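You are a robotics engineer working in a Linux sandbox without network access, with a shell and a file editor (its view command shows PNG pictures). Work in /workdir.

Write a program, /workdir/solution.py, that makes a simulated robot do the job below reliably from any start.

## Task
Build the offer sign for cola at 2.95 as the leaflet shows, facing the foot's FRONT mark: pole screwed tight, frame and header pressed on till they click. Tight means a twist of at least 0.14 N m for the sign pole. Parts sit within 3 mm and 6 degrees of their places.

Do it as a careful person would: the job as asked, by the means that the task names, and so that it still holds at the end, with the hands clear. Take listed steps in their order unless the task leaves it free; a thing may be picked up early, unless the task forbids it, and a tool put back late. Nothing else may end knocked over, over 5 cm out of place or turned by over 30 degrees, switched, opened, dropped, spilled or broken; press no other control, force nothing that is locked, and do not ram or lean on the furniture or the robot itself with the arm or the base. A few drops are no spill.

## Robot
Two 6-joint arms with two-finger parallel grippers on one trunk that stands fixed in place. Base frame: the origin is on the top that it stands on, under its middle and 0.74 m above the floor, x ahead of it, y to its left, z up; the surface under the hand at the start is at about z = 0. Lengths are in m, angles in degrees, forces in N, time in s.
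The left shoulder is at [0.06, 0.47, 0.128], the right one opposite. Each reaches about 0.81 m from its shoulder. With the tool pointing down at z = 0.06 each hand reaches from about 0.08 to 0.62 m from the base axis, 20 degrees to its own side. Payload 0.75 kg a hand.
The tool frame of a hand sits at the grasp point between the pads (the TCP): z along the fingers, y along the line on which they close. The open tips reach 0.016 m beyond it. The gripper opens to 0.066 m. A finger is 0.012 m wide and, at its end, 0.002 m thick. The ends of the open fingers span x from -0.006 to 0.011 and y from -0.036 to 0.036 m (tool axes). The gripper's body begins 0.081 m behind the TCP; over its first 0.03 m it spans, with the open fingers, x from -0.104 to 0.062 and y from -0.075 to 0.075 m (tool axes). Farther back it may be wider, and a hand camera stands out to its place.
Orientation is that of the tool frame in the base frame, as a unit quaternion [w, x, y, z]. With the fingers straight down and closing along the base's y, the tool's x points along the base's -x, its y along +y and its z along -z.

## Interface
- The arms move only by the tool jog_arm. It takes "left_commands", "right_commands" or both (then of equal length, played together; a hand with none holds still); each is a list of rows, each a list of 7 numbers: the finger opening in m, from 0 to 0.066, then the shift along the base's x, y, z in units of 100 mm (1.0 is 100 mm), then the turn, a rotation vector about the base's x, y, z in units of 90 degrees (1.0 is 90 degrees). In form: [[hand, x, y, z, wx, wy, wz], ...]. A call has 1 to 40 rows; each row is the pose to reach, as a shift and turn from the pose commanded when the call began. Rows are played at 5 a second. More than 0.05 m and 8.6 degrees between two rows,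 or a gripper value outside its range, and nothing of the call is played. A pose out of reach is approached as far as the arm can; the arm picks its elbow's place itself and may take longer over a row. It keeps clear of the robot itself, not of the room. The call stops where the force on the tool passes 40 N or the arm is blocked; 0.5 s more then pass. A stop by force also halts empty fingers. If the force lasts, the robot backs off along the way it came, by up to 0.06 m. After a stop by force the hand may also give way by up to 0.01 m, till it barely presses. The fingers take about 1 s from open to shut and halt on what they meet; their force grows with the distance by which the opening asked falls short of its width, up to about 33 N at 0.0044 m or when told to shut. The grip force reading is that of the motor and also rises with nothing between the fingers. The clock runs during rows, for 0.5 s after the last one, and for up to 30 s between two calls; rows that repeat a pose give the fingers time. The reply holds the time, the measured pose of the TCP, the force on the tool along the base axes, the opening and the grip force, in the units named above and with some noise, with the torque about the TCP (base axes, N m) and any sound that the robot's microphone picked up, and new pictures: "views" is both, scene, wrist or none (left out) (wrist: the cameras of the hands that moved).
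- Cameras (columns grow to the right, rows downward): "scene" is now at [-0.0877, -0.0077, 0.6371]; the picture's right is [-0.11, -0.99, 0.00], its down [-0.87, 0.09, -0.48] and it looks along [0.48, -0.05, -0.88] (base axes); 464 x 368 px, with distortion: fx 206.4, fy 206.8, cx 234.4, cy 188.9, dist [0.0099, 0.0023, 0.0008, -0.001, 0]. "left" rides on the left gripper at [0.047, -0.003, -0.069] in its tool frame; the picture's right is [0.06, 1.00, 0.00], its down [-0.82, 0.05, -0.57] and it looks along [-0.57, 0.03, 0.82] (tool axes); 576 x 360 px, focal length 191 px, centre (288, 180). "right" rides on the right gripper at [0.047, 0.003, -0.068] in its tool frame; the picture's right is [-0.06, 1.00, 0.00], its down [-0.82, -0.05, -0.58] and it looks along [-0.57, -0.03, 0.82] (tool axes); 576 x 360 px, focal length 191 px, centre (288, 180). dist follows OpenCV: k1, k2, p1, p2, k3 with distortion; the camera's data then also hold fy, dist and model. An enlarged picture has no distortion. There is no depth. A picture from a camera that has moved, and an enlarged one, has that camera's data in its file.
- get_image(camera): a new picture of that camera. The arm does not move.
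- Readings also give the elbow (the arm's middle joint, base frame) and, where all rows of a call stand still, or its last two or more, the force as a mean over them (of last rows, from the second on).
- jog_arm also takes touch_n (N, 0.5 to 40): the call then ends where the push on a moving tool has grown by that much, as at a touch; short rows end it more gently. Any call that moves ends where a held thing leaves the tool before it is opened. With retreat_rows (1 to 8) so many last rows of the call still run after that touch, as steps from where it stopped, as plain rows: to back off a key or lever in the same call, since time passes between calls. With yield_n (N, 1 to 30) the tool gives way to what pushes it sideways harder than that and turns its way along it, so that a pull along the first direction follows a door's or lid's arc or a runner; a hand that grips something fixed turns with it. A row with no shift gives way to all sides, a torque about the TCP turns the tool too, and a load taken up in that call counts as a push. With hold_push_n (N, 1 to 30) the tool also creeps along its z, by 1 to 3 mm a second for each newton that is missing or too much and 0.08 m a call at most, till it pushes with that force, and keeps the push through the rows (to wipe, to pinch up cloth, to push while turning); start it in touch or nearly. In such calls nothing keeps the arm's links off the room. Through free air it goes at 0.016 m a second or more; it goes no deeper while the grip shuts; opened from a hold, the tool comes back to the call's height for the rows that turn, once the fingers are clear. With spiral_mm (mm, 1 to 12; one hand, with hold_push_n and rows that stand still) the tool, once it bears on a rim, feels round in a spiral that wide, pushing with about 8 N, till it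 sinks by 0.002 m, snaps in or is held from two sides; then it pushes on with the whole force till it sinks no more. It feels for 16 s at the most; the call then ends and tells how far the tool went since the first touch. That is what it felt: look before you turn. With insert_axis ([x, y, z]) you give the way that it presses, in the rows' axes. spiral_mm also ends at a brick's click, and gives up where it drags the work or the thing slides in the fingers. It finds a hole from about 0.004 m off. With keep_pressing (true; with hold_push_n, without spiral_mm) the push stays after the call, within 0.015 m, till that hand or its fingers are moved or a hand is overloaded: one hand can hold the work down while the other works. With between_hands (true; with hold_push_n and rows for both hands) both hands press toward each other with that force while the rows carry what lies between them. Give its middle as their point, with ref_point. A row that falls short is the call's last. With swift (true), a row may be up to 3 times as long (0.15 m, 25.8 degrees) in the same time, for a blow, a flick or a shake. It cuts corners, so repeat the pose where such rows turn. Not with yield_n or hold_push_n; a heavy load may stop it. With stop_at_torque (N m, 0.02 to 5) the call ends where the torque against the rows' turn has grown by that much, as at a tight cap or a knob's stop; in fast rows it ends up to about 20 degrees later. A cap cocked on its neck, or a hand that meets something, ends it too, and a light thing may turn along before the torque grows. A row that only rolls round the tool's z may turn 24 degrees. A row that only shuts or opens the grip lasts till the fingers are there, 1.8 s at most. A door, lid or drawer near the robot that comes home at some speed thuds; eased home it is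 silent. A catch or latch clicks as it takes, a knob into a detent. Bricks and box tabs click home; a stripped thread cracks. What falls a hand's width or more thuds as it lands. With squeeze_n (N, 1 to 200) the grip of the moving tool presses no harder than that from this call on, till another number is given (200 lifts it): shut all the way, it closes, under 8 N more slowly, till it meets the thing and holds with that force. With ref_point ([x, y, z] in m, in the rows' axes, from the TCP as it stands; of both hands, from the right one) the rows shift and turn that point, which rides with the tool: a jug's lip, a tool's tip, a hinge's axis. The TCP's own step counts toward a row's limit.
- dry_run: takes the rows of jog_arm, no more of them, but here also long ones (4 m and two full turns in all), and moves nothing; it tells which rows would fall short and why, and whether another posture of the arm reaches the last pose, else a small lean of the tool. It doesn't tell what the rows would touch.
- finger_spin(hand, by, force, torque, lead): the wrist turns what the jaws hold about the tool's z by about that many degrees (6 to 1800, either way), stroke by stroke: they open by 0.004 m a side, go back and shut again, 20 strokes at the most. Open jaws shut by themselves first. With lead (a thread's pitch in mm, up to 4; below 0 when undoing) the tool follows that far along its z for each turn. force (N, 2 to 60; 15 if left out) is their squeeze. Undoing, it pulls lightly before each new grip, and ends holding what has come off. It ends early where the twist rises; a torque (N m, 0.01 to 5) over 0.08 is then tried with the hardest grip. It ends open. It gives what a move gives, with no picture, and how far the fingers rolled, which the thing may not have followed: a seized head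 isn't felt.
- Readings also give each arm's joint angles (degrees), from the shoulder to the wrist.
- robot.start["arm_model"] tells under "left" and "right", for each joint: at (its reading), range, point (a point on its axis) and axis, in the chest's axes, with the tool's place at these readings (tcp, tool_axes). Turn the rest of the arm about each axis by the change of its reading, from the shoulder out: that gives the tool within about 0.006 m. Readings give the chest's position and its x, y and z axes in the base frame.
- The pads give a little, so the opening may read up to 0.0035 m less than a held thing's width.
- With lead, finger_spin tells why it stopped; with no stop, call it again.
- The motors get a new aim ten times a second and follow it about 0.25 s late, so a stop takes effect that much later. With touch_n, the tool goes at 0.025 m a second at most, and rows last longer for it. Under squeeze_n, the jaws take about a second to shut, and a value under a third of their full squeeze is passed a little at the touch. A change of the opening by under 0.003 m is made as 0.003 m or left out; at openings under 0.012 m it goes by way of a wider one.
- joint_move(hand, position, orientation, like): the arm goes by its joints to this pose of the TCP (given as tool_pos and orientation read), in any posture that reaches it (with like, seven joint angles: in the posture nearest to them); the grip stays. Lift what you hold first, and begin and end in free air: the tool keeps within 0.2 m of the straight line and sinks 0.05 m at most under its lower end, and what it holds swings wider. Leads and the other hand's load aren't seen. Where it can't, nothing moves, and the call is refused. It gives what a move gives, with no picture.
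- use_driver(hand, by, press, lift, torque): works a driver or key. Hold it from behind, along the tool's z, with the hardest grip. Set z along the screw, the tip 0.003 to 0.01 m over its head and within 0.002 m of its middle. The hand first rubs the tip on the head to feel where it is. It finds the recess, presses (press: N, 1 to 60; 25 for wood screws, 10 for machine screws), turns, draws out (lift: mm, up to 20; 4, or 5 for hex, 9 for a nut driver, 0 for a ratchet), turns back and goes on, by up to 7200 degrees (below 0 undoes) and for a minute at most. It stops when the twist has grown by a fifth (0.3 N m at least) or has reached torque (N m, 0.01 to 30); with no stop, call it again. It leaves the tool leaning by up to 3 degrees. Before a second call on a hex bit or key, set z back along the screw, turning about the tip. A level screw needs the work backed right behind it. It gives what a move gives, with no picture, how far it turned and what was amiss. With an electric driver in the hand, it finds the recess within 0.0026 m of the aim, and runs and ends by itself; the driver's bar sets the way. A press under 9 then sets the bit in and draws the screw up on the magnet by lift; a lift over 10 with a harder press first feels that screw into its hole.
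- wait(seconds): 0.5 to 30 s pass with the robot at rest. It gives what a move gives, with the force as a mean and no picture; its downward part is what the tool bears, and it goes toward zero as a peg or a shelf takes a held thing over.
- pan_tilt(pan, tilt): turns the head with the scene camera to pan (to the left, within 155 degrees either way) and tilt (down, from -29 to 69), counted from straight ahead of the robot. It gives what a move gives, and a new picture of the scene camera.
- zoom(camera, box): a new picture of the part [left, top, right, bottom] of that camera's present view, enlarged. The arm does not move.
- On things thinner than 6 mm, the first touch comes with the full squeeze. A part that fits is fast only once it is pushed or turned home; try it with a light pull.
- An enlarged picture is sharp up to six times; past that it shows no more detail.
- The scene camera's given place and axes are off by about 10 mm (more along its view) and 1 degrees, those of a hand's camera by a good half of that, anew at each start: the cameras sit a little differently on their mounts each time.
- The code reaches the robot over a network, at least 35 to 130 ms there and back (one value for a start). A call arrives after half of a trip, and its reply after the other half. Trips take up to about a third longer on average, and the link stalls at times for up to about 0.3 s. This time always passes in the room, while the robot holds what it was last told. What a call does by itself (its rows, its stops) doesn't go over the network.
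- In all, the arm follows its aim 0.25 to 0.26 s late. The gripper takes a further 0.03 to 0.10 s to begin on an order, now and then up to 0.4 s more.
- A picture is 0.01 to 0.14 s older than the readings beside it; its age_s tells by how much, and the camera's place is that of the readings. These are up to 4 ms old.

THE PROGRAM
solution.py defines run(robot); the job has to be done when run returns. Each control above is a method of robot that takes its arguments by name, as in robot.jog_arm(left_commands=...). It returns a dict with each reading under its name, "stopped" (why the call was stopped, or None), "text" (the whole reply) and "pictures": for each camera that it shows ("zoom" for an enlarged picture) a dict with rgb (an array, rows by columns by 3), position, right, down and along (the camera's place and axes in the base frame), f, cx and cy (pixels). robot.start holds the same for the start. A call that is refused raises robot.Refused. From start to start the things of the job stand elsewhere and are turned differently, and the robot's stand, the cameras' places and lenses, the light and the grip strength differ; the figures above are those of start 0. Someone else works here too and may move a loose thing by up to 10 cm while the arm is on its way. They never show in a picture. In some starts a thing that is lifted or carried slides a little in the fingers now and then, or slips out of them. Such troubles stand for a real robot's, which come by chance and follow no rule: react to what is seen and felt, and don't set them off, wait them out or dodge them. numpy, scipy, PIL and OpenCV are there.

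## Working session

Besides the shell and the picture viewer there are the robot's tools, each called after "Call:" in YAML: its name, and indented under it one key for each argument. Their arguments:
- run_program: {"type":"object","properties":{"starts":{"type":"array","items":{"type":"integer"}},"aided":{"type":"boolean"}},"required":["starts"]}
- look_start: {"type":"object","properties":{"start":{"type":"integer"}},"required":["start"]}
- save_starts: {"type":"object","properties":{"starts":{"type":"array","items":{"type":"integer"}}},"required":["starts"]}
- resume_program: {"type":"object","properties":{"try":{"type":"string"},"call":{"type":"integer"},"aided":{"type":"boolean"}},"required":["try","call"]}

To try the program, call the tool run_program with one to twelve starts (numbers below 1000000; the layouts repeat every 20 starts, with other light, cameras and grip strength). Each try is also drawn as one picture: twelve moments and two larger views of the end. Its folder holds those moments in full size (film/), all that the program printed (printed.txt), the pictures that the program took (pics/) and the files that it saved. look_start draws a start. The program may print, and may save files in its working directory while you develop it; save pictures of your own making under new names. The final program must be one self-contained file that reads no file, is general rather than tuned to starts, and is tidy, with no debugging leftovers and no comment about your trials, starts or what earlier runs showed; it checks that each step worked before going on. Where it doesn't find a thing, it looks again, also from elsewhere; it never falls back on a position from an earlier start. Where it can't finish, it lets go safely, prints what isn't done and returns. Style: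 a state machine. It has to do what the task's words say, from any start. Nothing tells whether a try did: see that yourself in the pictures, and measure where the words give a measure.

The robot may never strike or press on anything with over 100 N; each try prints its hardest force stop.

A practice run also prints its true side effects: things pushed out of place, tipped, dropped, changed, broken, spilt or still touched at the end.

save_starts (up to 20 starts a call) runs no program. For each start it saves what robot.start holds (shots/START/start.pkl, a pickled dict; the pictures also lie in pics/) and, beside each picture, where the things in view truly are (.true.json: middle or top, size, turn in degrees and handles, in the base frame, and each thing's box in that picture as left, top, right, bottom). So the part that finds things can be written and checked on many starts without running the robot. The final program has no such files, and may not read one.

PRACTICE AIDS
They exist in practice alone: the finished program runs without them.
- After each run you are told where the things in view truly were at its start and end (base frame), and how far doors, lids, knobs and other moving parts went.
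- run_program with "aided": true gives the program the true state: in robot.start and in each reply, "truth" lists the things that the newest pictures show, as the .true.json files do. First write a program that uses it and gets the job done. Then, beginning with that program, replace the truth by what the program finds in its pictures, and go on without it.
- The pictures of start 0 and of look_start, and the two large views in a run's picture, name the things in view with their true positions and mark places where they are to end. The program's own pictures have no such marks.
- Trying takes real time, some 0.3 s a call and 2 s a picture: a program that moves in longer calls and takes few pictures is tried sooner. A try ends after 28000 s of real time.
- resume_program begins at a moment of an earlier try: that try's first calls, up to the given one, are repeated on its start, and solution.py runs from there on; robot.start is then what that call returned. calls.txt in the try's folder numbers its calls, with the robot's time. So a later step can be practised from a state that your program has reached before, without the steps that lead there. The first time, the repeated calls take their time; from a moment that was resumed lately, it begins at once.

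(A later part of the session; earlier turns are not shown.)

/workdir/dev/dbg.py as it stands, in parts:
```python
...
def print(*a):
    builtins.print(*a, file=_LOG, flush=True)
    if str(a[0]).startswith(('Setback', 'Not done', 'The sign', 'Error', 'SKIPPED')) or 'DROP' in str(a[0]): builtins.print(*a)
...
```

Call:
run_program:
  starts: [400,401,402,403,404,405,406,407,408,409]

```text
start 400: the program ran to its end; ended at 1032 s after 623 calls; force stops 0; side effects: none; picture: runs/064_start400/film.png
truly, at the start (base frame, m): sign foot middle [0.262, -0.074, 0.016], turned 81.0 degrees; cola tile middle [0.312, -0.307, 0.043], turned -126.0 degrees; number two tile middle [0.214, -0.35, 0.043], turned -126.0 degrees; number nine tile middle [0.182, -0.3, 0.043], turned -126.0 degrees; number five tile middle [0.274, -0.265, 0.043], turned -126.0 degrees; sign pole middle [0.2, 0.124, 0.013], turned 146.0 degrees; price frame middle [0.327, 0.175, 0.008], turned -105.0 degrees; sign header middle [0.423, 0.104, 0.008], turned 91.0 degrees; tea tile middle [0.265, -0.372, 0.043], turned -126.0 degrees; number seven tile middle [0.244, -0.307, 0.043], turned -126.0 degrees; tile holder middle [0.244, -0.307, 0.011], turned -126.0 degrees; number three tile middle [0.217, -0.251, 0.043], turned -126.0 degrees
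truly, at the end (base frame, m): sign foot middle [0.26, -0.074, 0.016], turned 81.0 degrees; cola tile middle [0.25, -0.133, 0.131], turned 81.0 degrees; number two tile middle [0.259, -0.079, 0.131], turned 81.0 degrees; number nine tile middle [0.266, -0.036, 0.131], turned 81.0 degrees; number five tile middle [0.272, 0.002, 0.131], turned 81.0 degrees; sign pole middle [0.26, -0.074, 0.055], turned 55.0 degrees; price frame middle [0.26, -0.074, 0.123], turned 81.0 degrees; sign header middle [0.26, -0.074, 0.176], turned 80.0 degrees; tea tile middle [0.259, -0.379, 0.043], turned -125.0 degrees; number seven tile middle [0.237, -0.315, 0.043], turned -125.0 degrees; tile holder middle [0.237, -0.315, 0.011], turned -125.0 degrees; number three tile middle [0.21, -0.258, 0.043], turned -125.0 degrees
The sign is built.

start 401: the program ran to its end; ended at 1320 s after 704 calls; force stops 0; side effects: none; picture: runs/064_start401/film.png
truly, at the start (base frame, m): sign foot middle [0.175, 0.051, 0.016], turned 173.0 degrees; cola tile middle [0.235, -0.106, 0.043], turned -69.0 degrees; number two tile middle [0.217, -0.211, 0.043], turned -69.0 degrees; number nine tile middle [0.157, -0.21, 0.043], turned -69.0 degrees; number five tile middle [0.18, -0.114, 0.043], turned -69.0 degrees; sign pole middle [0.16, 0.184, 0.013], turned 30.0 degrees; price frame middle [0.257, 0.246, 0.042], turned -78.0 degrees; sign header middle [0.369, 0.277, 0.019], turned -84.0 degrees; tea tile middle [0.264, -0.181, 0.043], turned -69.0 degrees; number seven tile middle [0.198, -0.163, 0.043], turned -69.0 degrees; tile holder middle [0.198, -0.163, 0.011], turned -69.0 degrees; number three tile middle [0.136, -0.154, 0.043], turned -69.0 degrees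; leaflet middle [0.527, -0.028, 0.133], turned -84.0 degrees
truly, at the end (base frame, m): sign foot middle [0.174, 0.054, 0.016], turned 173.0 degrees; cola tile middle [0.233, 0.046, 0.131], turned 172.0 degrees; number two tile middle [0.179, 0.054, 0.131], turned 172.0 degrees; number nine tile middle [0.135, 0.06, 0.131], turned 172.0 degrees; number five tile middle [0.098, 0.064, 0.131], turned 172.0 degrees; price frame middle [0.174, 0.054, 0.123], turned 172.0 degrees; sign header middle [0.174, 0.054, 0.176], turned 172.0 degrees; tea tile middle [0.264, -0.178, 0.043], turned -70.0 degrees; number seven tile middle [0.198, -0.16, 0.043], turned -70.0 degrees; tile holder middle [0.198, -0.16, 0.011], turned -70.0 degrees; number three tile middle [0.136, -0.151, 0.043], turned -70.0 degrees
Setback in mount: the nine cannot be put in as it is held.
Setback in pick: the left arm has lost its load.
The sign is built.

start 402: the program ran to its end; ended at 956 s after 532 calls; force stops 0; side effects: none; picture: runs/064_start402/film.png
truly, at the start (base frame, m): sign foot middle [0.125, 0.043, 0.016], turned 82.0 degrees; cola tile middle [0.313, -0.221, 0.043], turned -87.0 degrees; number two tile middle [0.263, -0.316, 0.043], turned -87.0 degrees; number nine tile middle [0.207, -0.297, 0.043], turned -87.0 degrees; number five tile middle [0.258, -0.212, 0.043], turned -87.0 degrees; sign pole middle [0.162, 0.198, 0.013], turned 3.0 degrees; price frame middle [0.246, 0.249, 0.042], turned -97.0 degrees; sign header middle [0.368, 0.247, 0.019], turned -97.0 degrees; leaflet middle [0.54, 0.054, 0.133], turned -91.0 degrees; number seven tile middle [0.26, -0.264, 0.043], turned -87.0 degrees; number three tile middle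 [0.204, -0.237, 0.043], turned -87.0 degrees; tea tile middle [0.317, -0.301, 0.043], turned -87.0 degrees; tile holder middle [0.26, -0.264, 0.011], turned -87.0 degrees
truly, at the end (base frame, m): sign foot middle [0.122, 0.053, 0.016], turned 78.0 degrees; cola tile middle [0.109, -0.006, 0.131], turned 78.0 degrees; number two tile middle [0.121, 0.048, 0.131], turned 78.0 degrees; number nine tile middle [0.13, 0.091, 0.131], turned 78.0 degrees; number five tile middle [0.138, 0.129, 0.131], turned 78.0 degrees; sign pole middle [0.122, 0.053, 0.055], turned 107.0 degrees; price frame middle [0.122, 0.053, 0.123], turned 78.0 degrees; sign header middle [0.122, 0.053, 0.176], turned 78.0 degrees; tea tile middle [0.314, -0.307, 0.043], turned -86.0 degrees; number seven tile middle [0.257, -0.271, 0.043], turned -86.0 degrees; tile holder middle [0.257, -0.271, 0.011], turned -86.0 degrees; number three tile middle [0.2, -0.245, 0.043], turned -86.0 degrees
The sign is built.

start 403: the program ran to its end; ended at 883 s after 543 calls; force stops 0; side effects: none; picture: runs/064_start403/film.png
truly, at the start (base frame, m): sign foot middle [0.263, -0.104, 0.016], turned -92.0 degrees; cola tile middle [0.373, -0.271, 0.043], turned -66.0 degrees; number two tile middle [0.359, -0.377, 0.043], turned -66.0 degrees; number nine tile middle [0.3, -0.379, 0.043], turned -66.0 degrees; number five tile middle [0.318, -0.282, 0.043], turned -66.0 degrees; sign pole middle [0.118, -0.047, 0.013], turned 48.0 degrees; price frame middle [0.275, 0.15, 0.042], turned -90.0 degrees; sign header middle [0.407, 0.133, 0.008], turned -100.0 degrees; number three tile middle [0.276, -0.324, 0.043], turned -66.0 degrees; number seven tile middle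 [0.338, -0.33, 0.043], turned -66.0 degrees; tea tile middle [0.405, -0.344, 0.043], turned -66.0 degrees; tile holder middle [0.338, -0.33, 0.011], turned -66.0 degrees; leaflet middle [0.595, -0.153, 0.133], turned -90.0 degrees
truly, at the end (base frame, m): sign foot middle [0.262, -0.105, 0.016], turned -93.0 degrees; cola tile middle [0.264, -0.045, 0.131], turned -93.0 degrees; number two tile middle [0.262, -0.1, 0.131], turned -93.0 degrees; number nine tile middle [0.26, -0.144, 0.131], turned -93.0 degrees; number five tile middle [0.258, -0.182, 0.131], turned -92.0 degrees; sign pole middle [0.262, -0.105, 0.055], turned 149.0 degrees; price frame middle [0.262, -0.105, 0.123], turned -93.0 degrees; sign header middle [0.262, -0.105, 0.176], turned -92.0 degrees; number seven tile middle [0.33, -0.333, 0.043], turned -66.0 degrees; tea tile middle [0.396, -0.347, 0.043], turned -66.0 degrees; number three tile middle [0.267, -0.328, 0.043], turned -66.0 degrees; tile holder middle [0.33, -0.333, 0.011], turned -66.0 degrees; leaflet middle [0.595, -0.153, 0.133], turned -90.0 degrees
The sign is built.

start 404: the program ran to its end; ended at 945 s after 540 calls; force stops 0; side effects: none; picture: runs/064_start404/film.png
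truly, at the start (base frame, m): sign foot middle [0.222, 0.062, 0.016], turned -104.0 degrees; cola tile middle [0.258, -0.166, 0.043], turned -66.0 degrees; number two tile middle [0.246, -0.273, 0.043], turned -66.0 degrees; number nine tile middle [0.187, -0.275, 0.043], turned -66.0 degrees; number five tile middle [0.203, -0.178, 0.043], turned -66.0 degrees; sign pole middle [0.189, 0.22, 0.013], turned -60.0 degrees; price frame middle [0.302, 0.277, 0.042], turned -84.0 degrees; sign header middle [0.384, 0.297, 0.019], turned -73.0 degrees; tea tile middle [0.291, -0.239, 0.043], turned -66.0 degrees; number seven tile middle [0.225, -0.225, 0.043], turned -66.0 degrees; number three tile middle [0.162, -0.221, 0.043], turned -66.0 degrees; tile holder middle [0.225, -0.225, 0.011], turned -66.0 degrees; leaflet middle [0.567, 0.152, 0.133], turned -97.0 degrees
truly, at the end (base frame, m): sign foot middle [0.216, 0.068, 0.016], turned -107.0 degrees; cola tile middle [0.234, 0.126, 0.131], turned -107.0 degrees; number two tile middle [0.218, 0.073, 0.131], turned -107.0 degrees; number nine tile middle [0.205, 0.03, 0.131], turned -107.0 degrees; number five tile middle [0.195, -0.006, 0.131], turned -107.0 degrees; sign pole middle [0.216, 0.068, 0.055], turned 174.0 degrees; price frame middle [0.216, 0.068, 0.123], turned -107.0 degrees; sign header middle [0.216, 0.068, 0.176], turned -107.0 degrees; tea tile middle [0.283, -0.246, 0.043], turned -66.0 degrees; number seven tile middle [0.216, -0.233, 0.043], turned -66.0 degrees; tile holder middle [0.218, -0.232, 0.011], turned -66.0 degrees; number three tile middle [0.154, -0.228, 0.043], turned -66.0 degrees; leaflet middle [0.567, 0.152, 0.133], turned -97.0 degrees
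Setback in pick: the right arm has lost its load.
The sign is built.

start 405: the program ran to its end; ended at 867 s after 499 calls; force stops 0; side effects: none; picture: runs/064_start405/film.png
truly, at the start (base frame, m): sign foot middle [0.357, 0.014, 0.016], turned -72.0 degrees; cola tile middle [0.407, -0.184, 0.043], turned -89.0 degrees; number two tile middle [0.354, -0.277, 0.043], turned -89.0 degrees; number nine tile middle [0.298, -0.256, 0.043], turned -89.0 degrees; number five tile middle [0.352, -0.173, 0.043], turned -89.0 degrees; sign pole middle [0.371, 0.165, 0.013], turned -76.0 degrees; price frame middle [0.251, 0.253, 0.042], turned -85.0 degrees; sign header middle [0.374, 0.347, 0.019], turned -74.0 degrees; number three tile middle [0.297, -0.196, 0.043], turned -89.0 degrees; number seven tile middle [0.353, -0.225, 0.043], turned -89.0 degrees; tile holder middle [0.353, -0.225, 0.011], turned -89.0 degrees; tea tile middle [0.408, -0.264, 0.043], turned -89.0 degrees; leaflet middle [0.666, -0.049, 0.133], turned -98.0 degrees
truly, at the end (base frame, m): sign foot middle [0.348, 0.024, 0.016], turned -75.0 degrees; cola tile middle [0.333, 0.082, 0.131], turned -76.0 degrees; number two tile middle [0.347, 0.029, 0.131], turned -76.0 degrees; number nine tile middle [0.358, -0.014, 0.131], turned -75.0 degrees; number five tile middle [0.367, -0.05, 0.131], turned -76.0 degrees; sign pole middle [0.348, 0.024, 0.055], turned -164.0 degrees; price frame middle [0.348, 0.024, 0.123], turned -76.0 degrees; sign header middle [0.348, 0.024, 0.176], turned -76.0 degrees; tea tile middle [0.395, -0.269, 0.043], turned -89.0 degrees; number seven tile middle [0.339, -0.23, 0.043], turned -89.0 degrees; tile holder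 middle [0.341, -0.23, 0.011], turned -89.0 degrees; number three tile middle [0.283, -0.201, 0.043], turned -89.0 degrees
The sign is built.

start 406: the program ran to its end; ended at 1075 s after 607 calls; force stops 0; side effects: none; picture: runs/064_start406/film.png
truly, at the start (base frame, m): sign foot middle [0.19, -0.124, 0.016], turned -175.0 degrees; cola tile middle [0.339, -0.341, 0.043], turned -111.0 degrees; number two tile middle [0.255, -0.408, 0.043], turned -111.0 degrees; number nine tile middle [0.212, -0.368, 0.043], turned -111.0 degrees; number five tile middle [0.292, -0.31, 0.043], turned -111.0 degrees; sign pole middle [0.165, 0.037, 0.013], turned -152.0 degrees; price frame middle [0.358, 0.174, 0.042], turned -82.0 degrees; sign header middle [0.481, 0.058, 0.008], turned 73.0 degrees; number three tile middle [0.233, -0.311, 0.043], turned -111.0 degrees; number seven tile middle [0.274, -0.359, 0.043], turned -111.0 degrees; tea tile middle [0.311, -0.416, 0.043], turned -111.0 degrees; tile holder middle [0.274, -0.359, 0.011], turned -111.0 degrees
truly, at the end (base frame, m): sign foot middle [0.189, -0.126, 0.016], turned -176.0 degrees; cola tile middle [0.249, -0.121, 0.131], turned -175.0 degrees; number two tile middle [0.194, -0.126, 0.131], turned -175.0 degrees; number nine tile middle [0.15, -0.129, 0.131], turned -175.0 degrees; number five tile middle [0.112, -0.133, 0.131], turned -175.0 degrees; sign pole middle [0.189, -0.126, 0.055], turned 7.0 degrees; price frame middle [0.189, -0.126, 0.123], turned -175.0 degrees; sign header middle [0.189, -0.126, 0.176], turned -175.0 degrees; tea tile middle [0.301, -0.421, 0.043], turned -111.0 degrees; number seven tile middle [0.264, -0.364, 0.043],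 turned -111.0 degrees; tile holder middle [0.264, -0.364, 0.011], turned -111.0 degrees; number three tile middle [0.224, -0.316, 0.043], turned -111.0 degrees
The sign is built.

start 407: the program ran to its end; ended at 1111 s after 592 calls; force stops 0; side effects: none; picture: runs/064_start407/film.png
truly, at the start (base frame, m): sign foot middle [0.322, -0.061, 0.016], turned 36.0 degrees; cola tile middle [0.459, -0.259, 0.043], turned -110.0 degrees; number two tile middle [0.375, -0.326, 0.043], turned -110.0 degrees; number nine tile middle [0.331, -0.286, 0.043], turned -110.0 degrees; number five tile middle [0.412, -0.228, 0.043], turned -110.0 degrees; sign pole middle [0.203, 0.084, 0.013], turned -136.0 degrees; price frame middle [0.325, 0.2, 0.042], turned -90.0 degrees; sign header middle [0.418, 0.182, 0.008], turned -67.0 degrees; number three tile middle [0.352, -0.23, 0.043], turned -110.0 degrees; number seven tile middle [0.393, -0.277, 0.043], turned -110.0 degrees; tile holder middle [0.393, -0.277, 0.011], turned -110.0 degrees; tea tile middle [0.431, -0.334, 0.043], turned -110.0 degrees; leaflet middle [0.654, -0.041, 0.133], turned -91.0 degrees
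truly, at the end (base frame, m): sign foot middle [0.32, -0.064, 0.016], turned 36.0 degrees; cola tile middle [0.272, -0.1, 0.131], turned 36.0 degrees; number two tile middle [0.316, -0.067, 0.131], turned 36.0 degrees; number nine tile middle [0.352, -0.042, 0.131], turned 36.0 degrees; number five tile middle [0.382, -0.019, 0.131], turned 36.0 degrees; sign pole middle [0.32, -0.064, 0.055], turned -174.0 degrees; price frame middle [0.32, -0.064, 0.123], turned 36.0 degrees; sign header middle [0.32, -0.064, 0.176], turned 36.0 degrees; tea tile middle [0.425, -0.338, 0.043], turned -110.0 degrees; number seven tile middle [0.387, -0.282, 0.043], turned -111.0 degrees; tile holder middle [0.387, -0.282, 0.011], turned -111.0 degrees; number three tile middle [0.346, -0.234, 0.043], turned -111.0 degrees
The sign is built.

start 408: the program ran to its end; ended at 1081 s after 577 calls; force stops 0; side effects: none; picture: runs/064_start408/film.png
truly, at the start (base frame, m): sign foot middle [0.232, -0.095, 0.016], turned 167.0 degrees; cola tile middle [0.409, -0.353, 0.043], turned -108.0 degrees; number two tile middle [0.328, -0.423, 0.043], turned -108.0 degrees; number nine tile middle [0.283, -0.385, 0.043], turned -108.0 degrees; number five tile middle [0.361, -0.324, 0.043], turned -108.0 degrees; sign pole middle [0.175, 0.049, 0.013], turned -95.0 degrees; price frame middle [0.325, 0.1, 0.042], turned -90.0 degrees; sign header middle [0.446, 0.075, 0.008], turned 68.0 degrees; number seven tile middle [0.344, -0.373, 0.043], turned -108.0 degrees; number three tile middle [0.302, -0.328, 0.043], turned -108.0 degrees; tea tile middle [0.384, -0.429, 0.043], turned -108.0 degrees; tile holder middle [0.344, -0.373, 0.011], turned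 -108.0 degrees
truly, at the end (base frame, m): sign foot middle [0.231, -0.098, 0.016], turned 167.0 degrees; cola tile middle [0.289, -0.111, 0.131], turned 168.0 degrees; number two tile middle [0.236, -0.099, 0.131], turned 167.0 degrees; number nine tile middle [0.193, -0.09, 0.131], turned 167.0 degrees; number five tile middle [0.155, -0.082, 0.131], turned 168.0 degrees; price frame middle [0.231, -0.098, 0.123], turned 167.0 degrees; sign header middle [0.231, -0.098, 0.176], turned 167.0 degrees; tea tile middle [0.374, -0.431, 0.043], turned -108.0 degrees; number seven tile middle [0.334, -0.376, 0.043], turned -109.0 degrees; number three tile middle [0.292, -0.33, 0.043], turned -109.0 degrees; tile holder middle [0.334, -0.376, 0.011], turned -109.0 degrees
The sign is built.

start 409: the program ran to its end; ended at 1034 s after 604 calls; force stops 0; side effects: none; picture: runs/064_start409/film.png
truly, at the start (base frame, m): sign foot middle [0.197, 0.038, 0.016], turned -38.0 degrees; cola tile middle [0.292, -0.175, 0.043], turned -82.0 degrees; number two tile middle [0.25, -0.273, 0.043], turned -82.0 degrees; number nine tile middle [0.193, -0.259, 0.043], turned -82.0 degrees; number five tile middle [0.236, -0.17, 0.043], turned -82.0 degrees; sign pole middle [0.115, 0.242, 0.013], turned 101.0 degrees; price frame middle [0.313, 0.302, 0.042], turned -92.0 degrees; sign header middle [0.362, 0.243, 0.019], turned -87.0 degrees; number seven tile middle [0.243, -0.222, 0.043], turned -82.0 degrees; tea tile middle [0.303, -0.254, 0.043], turned -82.0 degrees; number three tile middle [0.184, -0.2, 0.043], turned -82.0 degrees; tile holder middle [0.243, -0.222, 0.011], turned -82.0 degrees; leaflet middle [0.499, 0.119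, 0.133], turned -92.0 degrees
truly, at the end (base frame, m): sign foot middle [0.195, 0.043, 0.016], turned -40.0 degrees; cola tile middle [0.149, 0.081, 0.131], turned -40.0 degrees; number two tile middle [0.191, 0.046, 0.131], turned -41.0 degrees; number nine tile middle [0.225, 0.017, 0.131], turned -40.0 degrees; number five tile middle [0.254, -0.007, 0.131], turned -40.0 degrees; sign pole middle [0.195, 0.043, 0.055], turned 174.0 degrees; price frame middle [0.195, 0.043, 0.123], turned -40.0 degrees; sign header middle [0.195, 0.043, 0.176], turned -40.0 degrees; tea tile middle [0.295, -0.259, 0.043], turned -82.0 degrees; number seven tile middle [0.235, -0.226, 0.043], turned -83.0 degrees; tile holder middle [0.235, -0.226, 0.011], turned -83.0 degrees; number three tile middle [0.177, -0.204, 0.043], turned -83.0 degrees; leaflet middle [0.499, 0.119, 0.133], turned -92.0 degrees
The sign is built.
```

```bash
cd /workdir && python3 - <<'EOF'
import numpy as np
# foot(x,y,turn), cola, two, nine, five, frame, header: from the run reply
D={400:[(.26,-.074,81),(.25,-.133,81),(.259,-.079,81),(.266,-.036,81),(.272,.002,81),(.26,-.074,81),(.26,-.074,80)],
401:[(.174,.054,173),(.233,.046,172),(.179,.054,172),(.135,.06,172),(.098,.064,172),(.174,.054,172),(.174,.054,172)],
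402:[(.122,.053,78),(.109,-.006,78),(.121,.048,78),(.13,.091,78),(.138,.129,78),(.122,.053,78),(.122,.053,78)],
403:[(.262,-.105,-93),(.264,-.045,-93),(.262,-.1,-93),(.26,-.144,-93),(.258,-.182,-92),(.262,-.105,-93),(.262,-.105,-92)],
404:[(.216,.068,-107),(.234,.126,-107),(.218,.073,-107),(.205,.03,-107),(.195,-.006,-107),(.216,.068,-107),(.216,.068,-107)],
405:[(.348,.024,-75),(.333,.082,-76),(.347,.029,-76),(.358,-.014,-75),(.367,-.05,-76),(.348,.024,-76),(.348,.024,-76)],
406:[(.189,-.126,-176),(.249,-.121,-175),(.194,-.126,-175),(.15,-.129,-175),(.112,-.133,-175),(.189,-.126,-175),(.189,-.126,-175)],
407:[(.32,-.064,36),(.272,-.1,36),(.316,-.067,36),(.352,-.042,36),(.382,-.019,36),(.32,-.064,36),(.32,-.064,36)],
408:[(.231,-.098,167),(.289,-.111,168),(.236,-.099,167),(.193,-.09,167),(.155,-.082,168),(.231,-.098,167),(.231,-.098,167)],
409:[(.195,.043,-40),(.149,.081,-40),(.191,.046,-41),(.225,.017,-40),(.254,-.007,-40),(.195,.043,-40),(.195,.043,-40)]}
X=[-60.3,-5.1,39.1,77.3,0,0]
for s,(f,*p) in D.items():
    a=np.radians(f[2]); u=np.array([np.cos(a),np.sin(a)])
    print(s,'worst mm %.1f'%max(np.linalg.norm(1e3*(np.array(q[:2])-f[:2])-x*u) for q,x in zip(p,X)),'worst deg',max(abs(q[2]-f[2]) for q in p))
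EOF
for s in 400 401 402 403 404 405 406 407 408 409; do echo $s $(cat runs/064_start$s/printed.txt | tr '\n' ' ' | cut -c1-200); done; cmp solution.py dev/final_C.py && echo same
```

```text
400 worst mm 0.8 worst deg 1
401 worst mm 1.2 worst deg 1
402 worst mm 0.5 worst deg 0
403 worst mm 1.2 worst deg 1
404 worst mm 1.6 worst deg 0
405 worst mm 1.2 worst deg 1
406 worst mm 1.6 worst deg 1
407 worst mm 1.0 worst deg 0
408 worst mm 1.5 worst deg 1
409 worst mm 0.9 worst deg 1
400 The sign is built.
401 Setback in mount: the nine cannot be put in as it is held. Setback in pick: the left arm has lost its load. The sign is built.
402 The sign is built.
403 The sign is built.
404 Setback in pick: the right arm has lost its load. The sign is built.
405 The sign is built.
406 The sign is built.
407 The sign is built.
408 The sign is built.
409 The sign is built.
same
```

View /workdir/runs/064_start401/film.png

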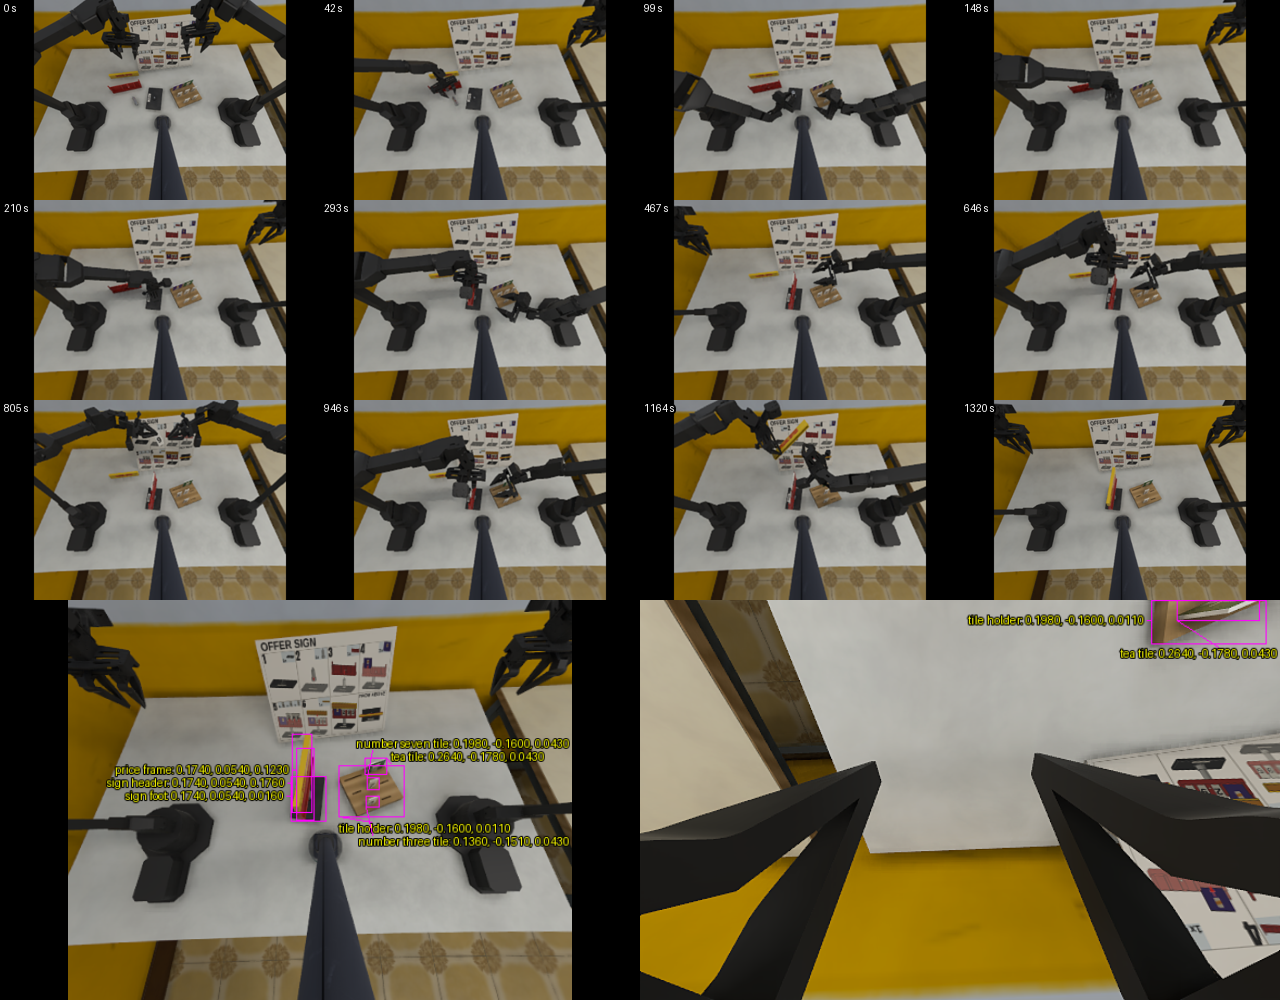

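View /workdir/runs/064_start404/film.png

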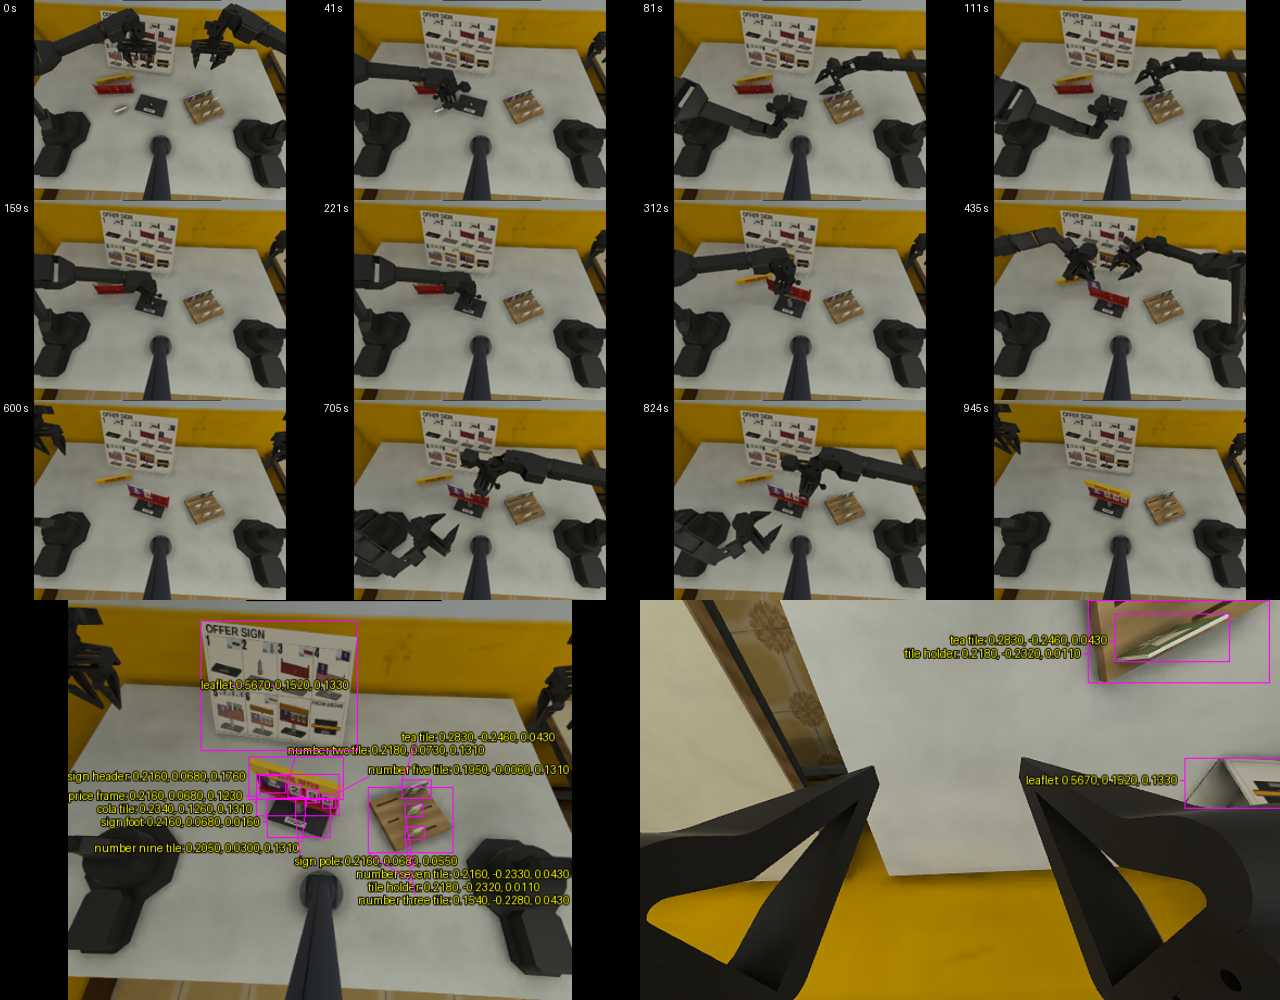

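```bash
cd /workdir && grep -n -E "open\(|pickle|truth|\.save|imwrite|print\(|^import|^from" solution.py | cut -c1-160; echo; grep -n -i -E "#.*(trial|start [0-9]|earlier run|debug|todo|showed)" solution.py; python3 - <<'EOF'
import ast,re,collections
s=open('solution.py').read(); t=ast.parse(s)
c=collections.Counter(re.findall(r'[A-Za-z_]\w*',s))
names={n.name for n in ast.walk(t) if isinstance(n,(ast.FunctionDef,ast.ClassDef))}|{n.id for n in ast.walk(t) if isinstance(n,ast.Name) and isinstance(n.ctx,ast.Store)}
print('used once:',sorted(n for n in names if c[n]==1))
EOF
sed -n 1,30p solution.py
```

```text
9:import contextlib
10:import functools
11:import heapq
12:import itertools
13:import operator
14:from collections import namedtuple
16:import cv2
17:import numpy as np
18:from scipy.spatial import ConvexHull
19:from scipy.spatial.transform import Rotation
491:def measure_print(view, design, cells, T):
513:                             + [measure_print(views[0], design, cells, self.T) for design, cells in exact])
1976:                print(f"Setback in {state}: {trouble}.")
1982:        print("Not done: " + ", ".join(self.todo) + "." if self.todo else "The sign is built.")

used once: []
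"""Builds the offer sign for cola at 2.95.

The parts go on in the leaflet's order: pole, frame, the four tiles and the header. Job is the state machine.
It finds things by fitting their shapes to pictures (Survey), keeps their poses and the arms' errors in one
Kalman filter (World), chooses hands and grasps (Planner) and moves by true poses (Cell). While one hand puts
a part in, the other one's camera watches from the side.
"""

import contextlib
import functools
import heapq
import itertools
import operator
from collections import namedtuple

import cv2
import numpy as np
from scipy.spatial import ConvexHull
from scipy.spatial.transform import Rotation

MM = 0.001
DEG = np.pi / 180
HANDS = ("left", "right")
OTHER = {"left": "right", "right": "left"}
DOWN = np.diag([-1.0, 1.0, -1.0])
X, Y, Z = np.eye(3)
RANDOM = np.random.default_rng(0)


# ---------------------------------------------------------------- geometry
```

Call:
run_program:
  starts: [410,411,412,413,414,415,416,417,418,419]

```text
start 410: the program ran to its end; ended at 1121 s after 615 calls; force stops 0; side effects: none; picture: runs/065_start410/film.png
truly, at the start (base frame, m): sign foot middle [0.17, -0.027, 0.016], turned 57.0 degrees; cola tile middle [0.158, -0.244, 0.043], turned -99.0 degrees; number two tile middle [0.089, -0.326, 0.043], turned -99.0 degrees; number nine tile middle [0.038, -0.295, 0.043], turned -99.0 degrees; number five tile middle [0.106, -0.223, 0.043], turned -99.0 degrees; sign pole middle [-0.017, 0.156, 0.013], turned -170.0 degrees; price frame middle [0.032, 0.2, 0.008], turned -104.0 degrees; sign header middle [0.21, 0.282, 0.019], turned -85.0 degrees; tea tile middle [0.145, -0.323, 0.043], turned -99.0 degrees; number seven tile middle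 [0.097, -0.274, 0.043], turned -99.0 degrees; tile holder middle [0.097, -0.274, 0.011], turned -99.0 degrees; number three tile middle [0.048, -0.236, 0.043], turned -99.0 degrees; leaflet middle [0.474, 0.052, 0.133], turned -89.0 degrees
truly, at the end (base frame, m): sign foot middle [0.169, -0.028, 0.016], turned 57.0 degrees; cola tile middle [0.137, -0.077, 0.131], turned 57.0 degrees; number two tile middle [0.167, -0.032, 0.131], turned 57.0 degrees; number nine tile middle [0.191, 0.005, 0.131], turned 57.0 degrees; number five tile middle [0.211, 0.037, 0.131], turned 56.0 degrees; sign pole middle [0.169, -0.028, 0.055], turned -137.0 degrees; price frame middle [0.169, -0.028, 0.123], turned 57.0 degrees; sign header middle [0.169, -0.028, 0.176], turned 56.0 degrees; tea tile middle [0.143, -0.329, 0.043], turned -99.0 degrees; number seven tile middle [0.095, -0.281, 0.043], turned -99.0 degrees; tile holder middle [0.095, -0.281, 0.011], turned -99.0 degrees; number three tile middle [0.046, -0.242, 0.043], turned -99.0 degrees
The sign is built.

start 411: the program ran to its end; ended at 1020 s after 565 calls; force stops 0; side effects: none; picture: runs/065_start411/film.png
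truly, at the start (base frame, m): sign foot middle [0.322, -0.021, 0.016], turned -115.0 degrees; cola tile middle [0.388, -0.25, 0.043], turned -98.0 degrees; number two tile middle [0.32, -0.333, 0.043], turned -98.0 degrees; number nine tile middle [0.269, -0.304, 0.043], turned -98.0 degrees; number five tile middle [0.335, -0.23, 0.043], turned -98.0 degrees; sign pole middle [0.286, 0.137, 0.013], turned 125.0 degrees; price frame middle [0.269, 0.279, 0.008], turned 98.0 degrees; sign header middle [0.424, 0.214, 0.019], turned -83.0 degrees; number three tile middle [0.277, -0.244, 0.043], turned -98.0 degrees; number seven tile middle [0.328, -0.282, 0.043], turned -98.0 degrees; tea tile middle [0.376, -0.329, 0.043], turned -98.0 degrees; tile holder middle [0.328, -0.282, 0.011], turned -98.0 degrees; leaflet middle [0.604, -0.091, 0.133], turned -90.0 degrees
truly, at the end (base frame, m): sign foot middle [0.322, -0.023, 0.016], turned -115.0 degrees; cola tile middle [0.347, 0.031, 0.131], turned -115.0 degrees; number two tile middle [0.323, -0.018, 0.131], turned -115.0 degrees; number nine tile middle [0.305, -0.058, 0.131], turned -115.0 degrees; number five tile middle [0.288, -0.093, 0.131], turned -115.0 degrees; sign pole middle [0.322, -0.023, 0.055], turned 126.0 degrees; price frame middle [0.322, -0.023, 0.123], turned -115.0 degrees; sign header middle [0.322, -0.023, 0.176], turned -115.0 degrees; tea tile middle [0.365, -0.334, 0.043], turned -98.0 degrees; number seven tile middle [0.316, -0.287, 0.043], turned -99.0 degrees; tile holder middle [0.316, -0.287, 0.011], turned -99.0 degrees; number three tile middle [0.267, -0.249, 0.043], turned -99.0 degrees
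The sign is built.

start 412: the program ran to its end; ended at 1047 s after 589 calls; force stops 0; side effects: none; picture: runs/065_start412/film.png
truly, at the start (base frame, m): sign foot middle [0.181, -0.011, 0.016], turned -36.0 degrees; cola tile middle [0.183, -0.216, 0.043], turned -101.0 degrees; number two tile middle [0.112, -0.296, 0.043], turned -101.0 degrees; number nine tile middle [0.062, -0.265, 0.043], turned -101.0 degrees; number five tile middle [0.131, -0.194, 0.043], turned -101.0 degrees; sign pole middle [0.035, 0.12, 0.013], turned 129.0 degrees; price frame middle [0.241, 0.212, 0.008], turned 103.0 degrees; sign header middle [0.339, 0.235, 0.019], turned -92.0 degrees; leaflet middle [0.496, -0.012, 0.133], turned -97.0 degrees; tea tile middle [0.168, -0.294, 0.043], turned -101.0 degrees; number seven tile middle [0.121, -0.245, 0.043], turned -101.0 degrees; number three tile middle [0.073, -0.206, 0.043], turned -101.0 degrees; tile holder middle [0.121, -0.245, 0.011], turned -101.0 degrees
truly, at the end (base frame, m): sign foot middle [0.181, -0.011, 0.016], turned -36.0 degrees; cola tile middle [0.133, 0.025, 0.131], turned -36.0 degrees; number two tile middle [0.177, -0.008, 0.131], turned -35.0 degrees; number nine tile middle [0.213, -0.033, 0.131], turned -36.0 degrees; number five tile middle [0.244, -0.056, 0.131], turned -36.0 degrees; sign pole middle [0.181, -0.011, 0.055], turned 57.0 degrees; price frame middle [0.181, -0.011, 0.123], turned -36.0 degrees; sign header middle [0.181, -0.011, 0.176], turned -36.0 degrees; tea tile middle [0.167, -0.299, 0.043], turned -101.0 degrees; number seven tile middle [0.12, -0.249, 0.043], turned -101.0 degrees; tile holder middle [0.12, -0.249, 0.011], turned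 -101.0 degrees; number three tile middle [0.072, -0.209, 0.043], turned -101.0 degrees
The sign is built.

start 413: the program ran to its end; ended at 885 s after 513 calls; force stops 0; side effects: none; picture: runs/065_start413/film.png
truly, at the start (base frame, m): sign foot middle [0.263, 0.002, 0.016], turned -63.0 degrees; cola tile middle [0.353, -0.239, 0.043], turned -122.0 degrees; number two tile middle [0.258, -0.288, 0.043], turned -122.0 degrees; number nine tile middle [0.223, -0.24, 0.043], turned -122.0 degrees; number five tile middle [0.313, -0.2, 0.043], turned -122.0 degrees; sign pole middle [0.139, 0.091, 0.037], turned -94.0 degrees; price frame middle [0.207, 0.282, 0.042], turned -67.0 degrees; sign header middle [0.34, 0.227, 0.019], turned -114.0 degrees; number seven tile middle [0.285, -0.244, 0.043], turned -122.0 degrees; number three tile middle [0.255, -0.19, 0.043], turned -122.0 degrees; tea tile middle [0.311, -0.307, 0.043], turned -122.0 degrees; tile holder middle [0.285, -0.244, 0.011], turned -122.0 degrees; leaflet middle [0.574, -0.053, 0.133], turned -101.0 degrees
truly, at the end (base frame, m): sign foot middle [0.26, 0.008, 0.016], turned -65.0 degrees; cola tile middle [0.234, 0.062, 0.131], turned -65.0 degrees; number two tile middle [0.257, 0.013, 0.131], turned -65.0 degrees; number nine tile middle [0.277, -0.027, 0.131], turned -65.0 degrees; number five tile middle [0.293, -0.062, 0.131], turned -65.0 degrees; sign pole middle [0.26, 0.008, 0.055], turned 178.0 degrees; price frame middle [0.26, 0.008, 0.123], turned -65.0 degrees; sign header middle [0.26, 0.008, 0.176], turned -65.0 degrees; tea tile middle [0.304, -0.311, 0.043], turned -121.0 degrees; number seven tile middle [0.278, -0.248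, 0.043], turned -121.0 degrees; tile holder middle [0.278, -0.248, 0.011], turned -121.0 degrees; number three tile middle [0.247, -0.194, 0.043], turned -121.0 degrees
The sign is built.

start 414: the program ran to its end; ended at 1542 s after 798 calls; force stops 0; side effects: none; picture: runs/065_start414/film.png
truly, at the start (base frame, m): sign foot middle [0.215, 0.029, 0.016], turned -169.0 degrees; cola tile middle [0.282, -0.186, 0.043], turned -102.0 degrees; number two tile middle [0.209, -0.265, 0.043], turned -102.0 degrees; number nine tile middle [0.16, -0.231, 0.043], turned -102.0 degrees; number five tile middle [0.231, -0.163, 0.043], turned -102.0 degrees; sign pole middle [0.239, 0.198, 0.013], turned -96.0 degrees; price frame middle [0.241, 0.368, 0.008], turned -113.0 degrees; sign header middle [0.358, 0.271, 0.019], turned -84.0 degrees; number seven tile middle [0.22, -0.214, 0.043], turned -102.0 degrees; tea tile middle [0.265, -0.264, 0.043], turned -102.0 degrees; number three tile middle [0.173, -0.173, 0.043], turned -102.0 degrees; tile holder middle [0.22, -0.214, 0.011], turned -102.0 degrees; leaflet middle [0.498, 0.02, 0.133], turned -89.0 degrees
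truly, at the end (base frame, m): sign foot middle [0.215, 0.03, 0.016], turned -169.0 degrees; cola tile middle [0.273, 0.041, 0.131], turned -169.0 degrees; number two tile middle [0.22, 0.031, 0.131], turned -169.0 degrees; number nine tile middle [0.176, 0.023, 0.131], turned -169.0 degrees; number five tile middle [0.139, 0.015, 0.131], turned -169.0 degrees; price frame middle [0.215, 0.03, 0.123], turned -169.0 degrees; sign header middle [0.215, 0.03, 0.176], turned -169.0 degrees; tea tile middle [0.259, -0.27, 0.043], turned -103.0 degrees; number seven tile middle [0.214, -0.219, 0.043], turned -103.0 degrees; tile holder middle [0.214, -0.219, 0.011], turned -103.0 degrees; number three tile middle [0.167, -0.178, 0.043], turned -103.0 degrees
Setback in mount: the left arm has lost its load.
Setback in mount: the right arm has lost its load.
Setback in hand_over: the five is not where it was.
Setback in hand_over: the five is not where it was.
Setback in hand_over: the five is not where it was.
The sign is built.

start 415: the program ran to its end; ended at 1193 s after 686 calls; force stops 0; side effects: none; picture: runs/065_start415/film.png
truly, at the start (base frame, m): sign foot middle [0.213, 0.031, 0.016], turned 69.0 degrees; cola tile middle [0.308, -0.133, 0.043], turned -59.0 degrees; number two tile middle [0.307, -0.24, 0.043], turned -59.0 degrees; number nine tile middle [0.249, -0.249, 0.043], turned -59.0 degrees; number five tile middle [0.254, -0.15, 0.043], turned -59.0 degrees; sign pole middle [0.152, 0.188, 0.013], turned 1.0 degrees; price frame middle [0.253, 0.337, 0.042], turned -102.0 degrees; sign header middle [0.363, 0.298, 0.008], turned 70.0 degrees; tea tile middle [0.349, -0.201, 0.043], turned -59.0 degrees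; number seven tile middle [0.281, -0.195, 0.043], turned -59.0 degrees; number three tile middle [0.218, -0.197, 0.043], turned -59.0 degrees; tile holder middle [0.281, -0.195, 0.011], turned -59.0 degrees; leaflet middle [0.55, -0.048, 0.133], turned -81.0 degrees
truly, at the end (base frame, m): sign foot middle [0.208, 0.037, 0.016], turned 67.0 degrees; cola tile middle [0.184, -0.018, 0.131], turned 66.0 degrees; number two tile middle [0.206, 0.033, 0.131], turned 66.0 degrees; number nine tile middle [0.224, 0.073, 0.131], turned 67.0 degrees; number five tile middle [0.239, 0.108, 0.131], turned 67.0 degrees; sign pole middle [0.208, 0.037, 0.055], turned 151.0 degrees; price frame middle [0.208, 0.037, 0.123], turned 67.0 degrees; sign header middle [0.208, 0.037, 0.176], turned 66.0 degrees; tea tile middle [0.344, -0.209, 0.043], turned -59.0 degrees; number seven tile middle [0.277, -0.203, 0.043], turned -59.0 degrees; number three tile middle [0.214, -0.206, 0.043], turned -59.0 degrees; tile holder middle [0.277, -0.203, 0.011], turned -59.0 degrees
The sign is built.

start 416: the program ran to its end; ended at 1586 s after 881 calls; force stops 0; side effects: none; picture: runs/065_start416/film.png
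truly, at the start (base frame, m): sign foot middle [0.192, 0.052, 0.016], turned 172.0 degrees; cola tile middle [0.253, -0.165, 0.043], turned -105.0 degrees; number two tile middle [0.176, -0.239, 0.043], turned -105.0 degrees; number nine tile middle [0.129, -0.203, 0.043], turned -105.0 degrees; number five tile middle [0.203, -0.138, 0.043], turned -105.0 degrees; sign pole middle [0.146, 0.218, 0.037], turned -110.0 degrees; price frame middle [0.281, 0.244, 0.008], turned -103.0 degrees; sign header middle [0.399, 0.277, 0.008], turned 82.0 degrees; tea tile middle [0.232, -0.242, 0.043], turned -105.0 degrees; number seven tile middle [0.19, -0.189, 0.043], turned -105.0 degrees; tile holder middle [0.19, -0.189, 0.011], turned -105.0 degrees; leaflet middle [0.582, 0.145, 0.133], turned -93.0 degrees; number three tile middle [0.145, -0.145, 0.043], turned -105.0 degrees
truly, at the end (base frame, m): sign foot middle [0.19, 0.058, 0.016], turned 170.0 degrees; cola tile middle [0.249, 0.047, 0.131], turned 170.0 degrees; number two tile middle [0.194, 0.057, 0.131], turned 170.0 degrees; number nine tile middle [0.151, 0.064, 0.131], turned 170.0 degrees; number five tile middle [0.113, 0.071, 0.131], turned 170.0 degrees; sign pole middle [0.19, 0.058, 0.055], turned 84.0 degrees; price frame middle [0.19, 0.058, 0.123], turned 170.0 degrees; sign header middle [0.19, 0.058, 0.176], turned 170.0 degrees; tea tile middle [0.231, -0.244, 0.043], turned -106.0 degrees; number seven tile middle [0.19, -0.19, 0.043], turned -106.0 degrees; tile holder middle [0.19, -0.19, 0.011], turned -106.0 degrees; number three tile middle [0.145, -0.146, 0.043], turned -106.0 degrees; leaflet middle [0.582, 0.145, 0.133], turned -93.0 degrees
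Setback in mount: the five cannot be put in as it is held.
Setback in choose: the five cannot be brought to its place from where it is.
Setback in choose: the five cannot be brought to its place from where it is.
Setback in mount: the five cannot be put in as it is held.
Setback in hand_over: the five is not where it was.
The sign is built.

start 417: the program ran to its end; ended at 948 s after 559 calls; force stops 0; side effects: none; picture: runs/065_start417/film.png
truly, at the start (base frame, m): sign foot middle [0.264, -0.149, 0.016], turned -12.0 degrees; cola tile middle [0.362, -0.343, 0.043], turned -113.0 degrees; number two tile middle [0.276, -0.407, 0.043], turned -113.0 degrees; number nine tile middle [0.234, -0.365, 0.043], turned -113.0 degrees; number five tile middle [0.316, -0.311, 0.043], turned -113.0 degrees; sign pole middle [0.189, 0.077, 0.013], turned -111.0 degrees; price frame middle [0.288, 0.179, 0.042], turned -104.0 degrees; sign header middle [0.399, 0.081, 0.019], turned -80.0 degrees; tea tile middle [0.331, -0.417, 0.043], turned -113.0 degrees; number seven tile middle [0.296, -0.359, 0.043], turned -113.0 degrees; number three tile middle [0.257, -0.31, 0.043], turned -113.0 degrees; tile holder middle [0.296, -0.359, 0.011], turned -113.0 degrees
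truly, at the end (base frame, m): sign foot middle [0.263, -0.15, 0.016], turned -12.0 degrees; cola tile middle [0.204, -0.138, 0.131], turned -12.0 degrees; number two tile middle [0.258, -0.149, 0.131], turned -12.0 degrees; number nine tile middle [0.301, -0.159, 0.131], turned -12.0 degrees; number five tile middle [0.338, -0.166, 0.131], turned -12.0 degrees; sign pole middle [0.263, -0.15, 0.055], turned 169.0 degrees; price frame middle [0.263, -0.15, 0.123], turned -12.0 degrees; sign header middle [0.263, -0.15, 0.176], turned -12.0 degrees; tea tile middle [0.324, -0.42, 0.043], turned -113.0 degrees; number seven tile middle [0.289, -0.361, 0.043], turned -113.0 degrees; tile holder middle [0.289, -0.361, 0.011], turned -113.0 degrees; number three tile middle [0.251, -0.312, 0.043], turned -113.0 degrees
The sign is built.

start 418: the program ran to its end; ended at 849 s after 503 calls; force stops 0; side effects: none; picture: runs/065_start418/film.png
truly, at the start (base frame, m): sign foot middle [0.159, 0.061, 0.016], turned -104.0 degrees; cola tile middle [0.281, -0.11, 0.043], turned -96.0 degrees; number two tile middle [0.216, -0.196, 0.043], turned -96.0 degrees; number nine tile middle [0.164, -0.168, 0.043], turned -96.0 degrees; number five tile middle [0.227, -0.092, 0.043], turned -96.0 degrees; sign pole middle [0.079, 0.208, 0.013], turned 4.0 degrees; price frame middle [0.214, 0.342, 0.042], turned -86.0 degrees; sign header middle [0.293, 0.189, 0.019], turned -86.0 degrees; leaflet middle [0.532, -0.06, 0.133], turned -91.0 degrees; tea tile middle [0.272, -0.19, 0.043], turned -96.0 degrees; number seven tile middle [0.222, -0.144, 0.043], turned -96.0 degrees; tile holder middle [0.222, -0.144, 0.011], turned -96.0 degrees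; number three tile middle [0.17, -0.109, 0.043], turned -96.0 degrees
truly, at the end (base frame, m): sign foot middle [0.155, 0.071, 0.016], turned -106.0 degrees; cola tile middle [0.171, 0.129, 0.131], turned -106.0 degrees; number two tile middle [0.156, 0.076, 0.131], turned -106.0 degrees; number nine tile middle [0.144, 0.034, 0.131], turned -106.0 degrees; number five tile middle [0.133, -0.003, 0.131], turned -106.0 degrees; sign pole middle [0.155, 0.071, 0.055], turned 117.0 degrees; price frame middle [0.155, 0.071, 0.123], turned -106.0 degrees; sign header middle [0.155, 0.071, 0.176], turned -107.0 degrees; tea tile middle [0.268, -0.194, 0.043], turned -95.0 degrees; number seven tile middle [0.216, -0.149, 0.043], turned -95.0 degrees; tile holder middle [0.216, -0.149, 0.011], turned -95.0 degrees
The sign is built.

start 419: the program ran to its end; ended at 1285 s after 676 calls; force stops 0; side effects: none; picture: runs/065_start419/film.png
truly, at the start (base frame, m): sign foot middle [0.314, -0.011, 0.016], turned 15.0 degrees; cola tile middle [0.413, -0.216, 0.043], turned -87.0 degrees; number two tile middle [0.362, -0.31, 0.043], turned -87.0 degrees; number nine tile middle [0.306, -0.29, 0.043], turned -87.0 degrees; number five tile middle [0.357, -0.206, 0.043], turned -87.0 degrees; sign pole middle [0.11, 0.105, 0.013], turned -52.0 degrees; price frame middle [0.156, 0.231, 0.008], turned -87.0 degrees; sign header middle [0.374, 0.184, 0.008], turned 87.0 degrees; number seven tile middle [0.36, -0.258, 0.043], turned -87.0 degrees; number three tile middle [0.303, -0.231, 0.043], turned -87.0 degrees; tea tile middle [0.416, -0.295, 0.043], turned -87.0 degrees; tile holder middle [0.36, -0.258, 0.011], turned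 -87.0 degrees; leaflet middle [0.59, 0.077, 0.133], turned -94.0 degrees
truly, at the end (base frame, m): sign foot middle [0.314, -0.012, 0.016], turned 15.0 degrees; cola tile middle [0.256, -0.027, 0.131], turned 14.0 degrees; number two tile middle [0.308, -0.013, 0.131], turned 14.0 degrees; number nine tile middle [0.351, -0.003, 0.131], turned 14.0 degrees; number five tile middle [0.389, 0.008, 0.131], turned 14.0 degrees; sign pole middle [0.314, -0.012, 0.055], turned 84.0 degrees; price frame middle [0.314, -0.012, 0.123], turned 14.0 degrees; sign header middle [0.314, -0.012, 0.176], turned 14.0 degrees; tea tile middle [0.412, -0.3, 0.043], turned -87.0 degrees; number seven tile middle [0.355, -0.263, 0.043], turned -87.0 degrees; number three tile middle [0.299, -0.236, 0.043], turned -87.0 degrees; tile holder middle [0.355, -0.263, 0.011], turned -87.0 degrees
Setback in mount: the right arm fell short.
The sign is built.
```

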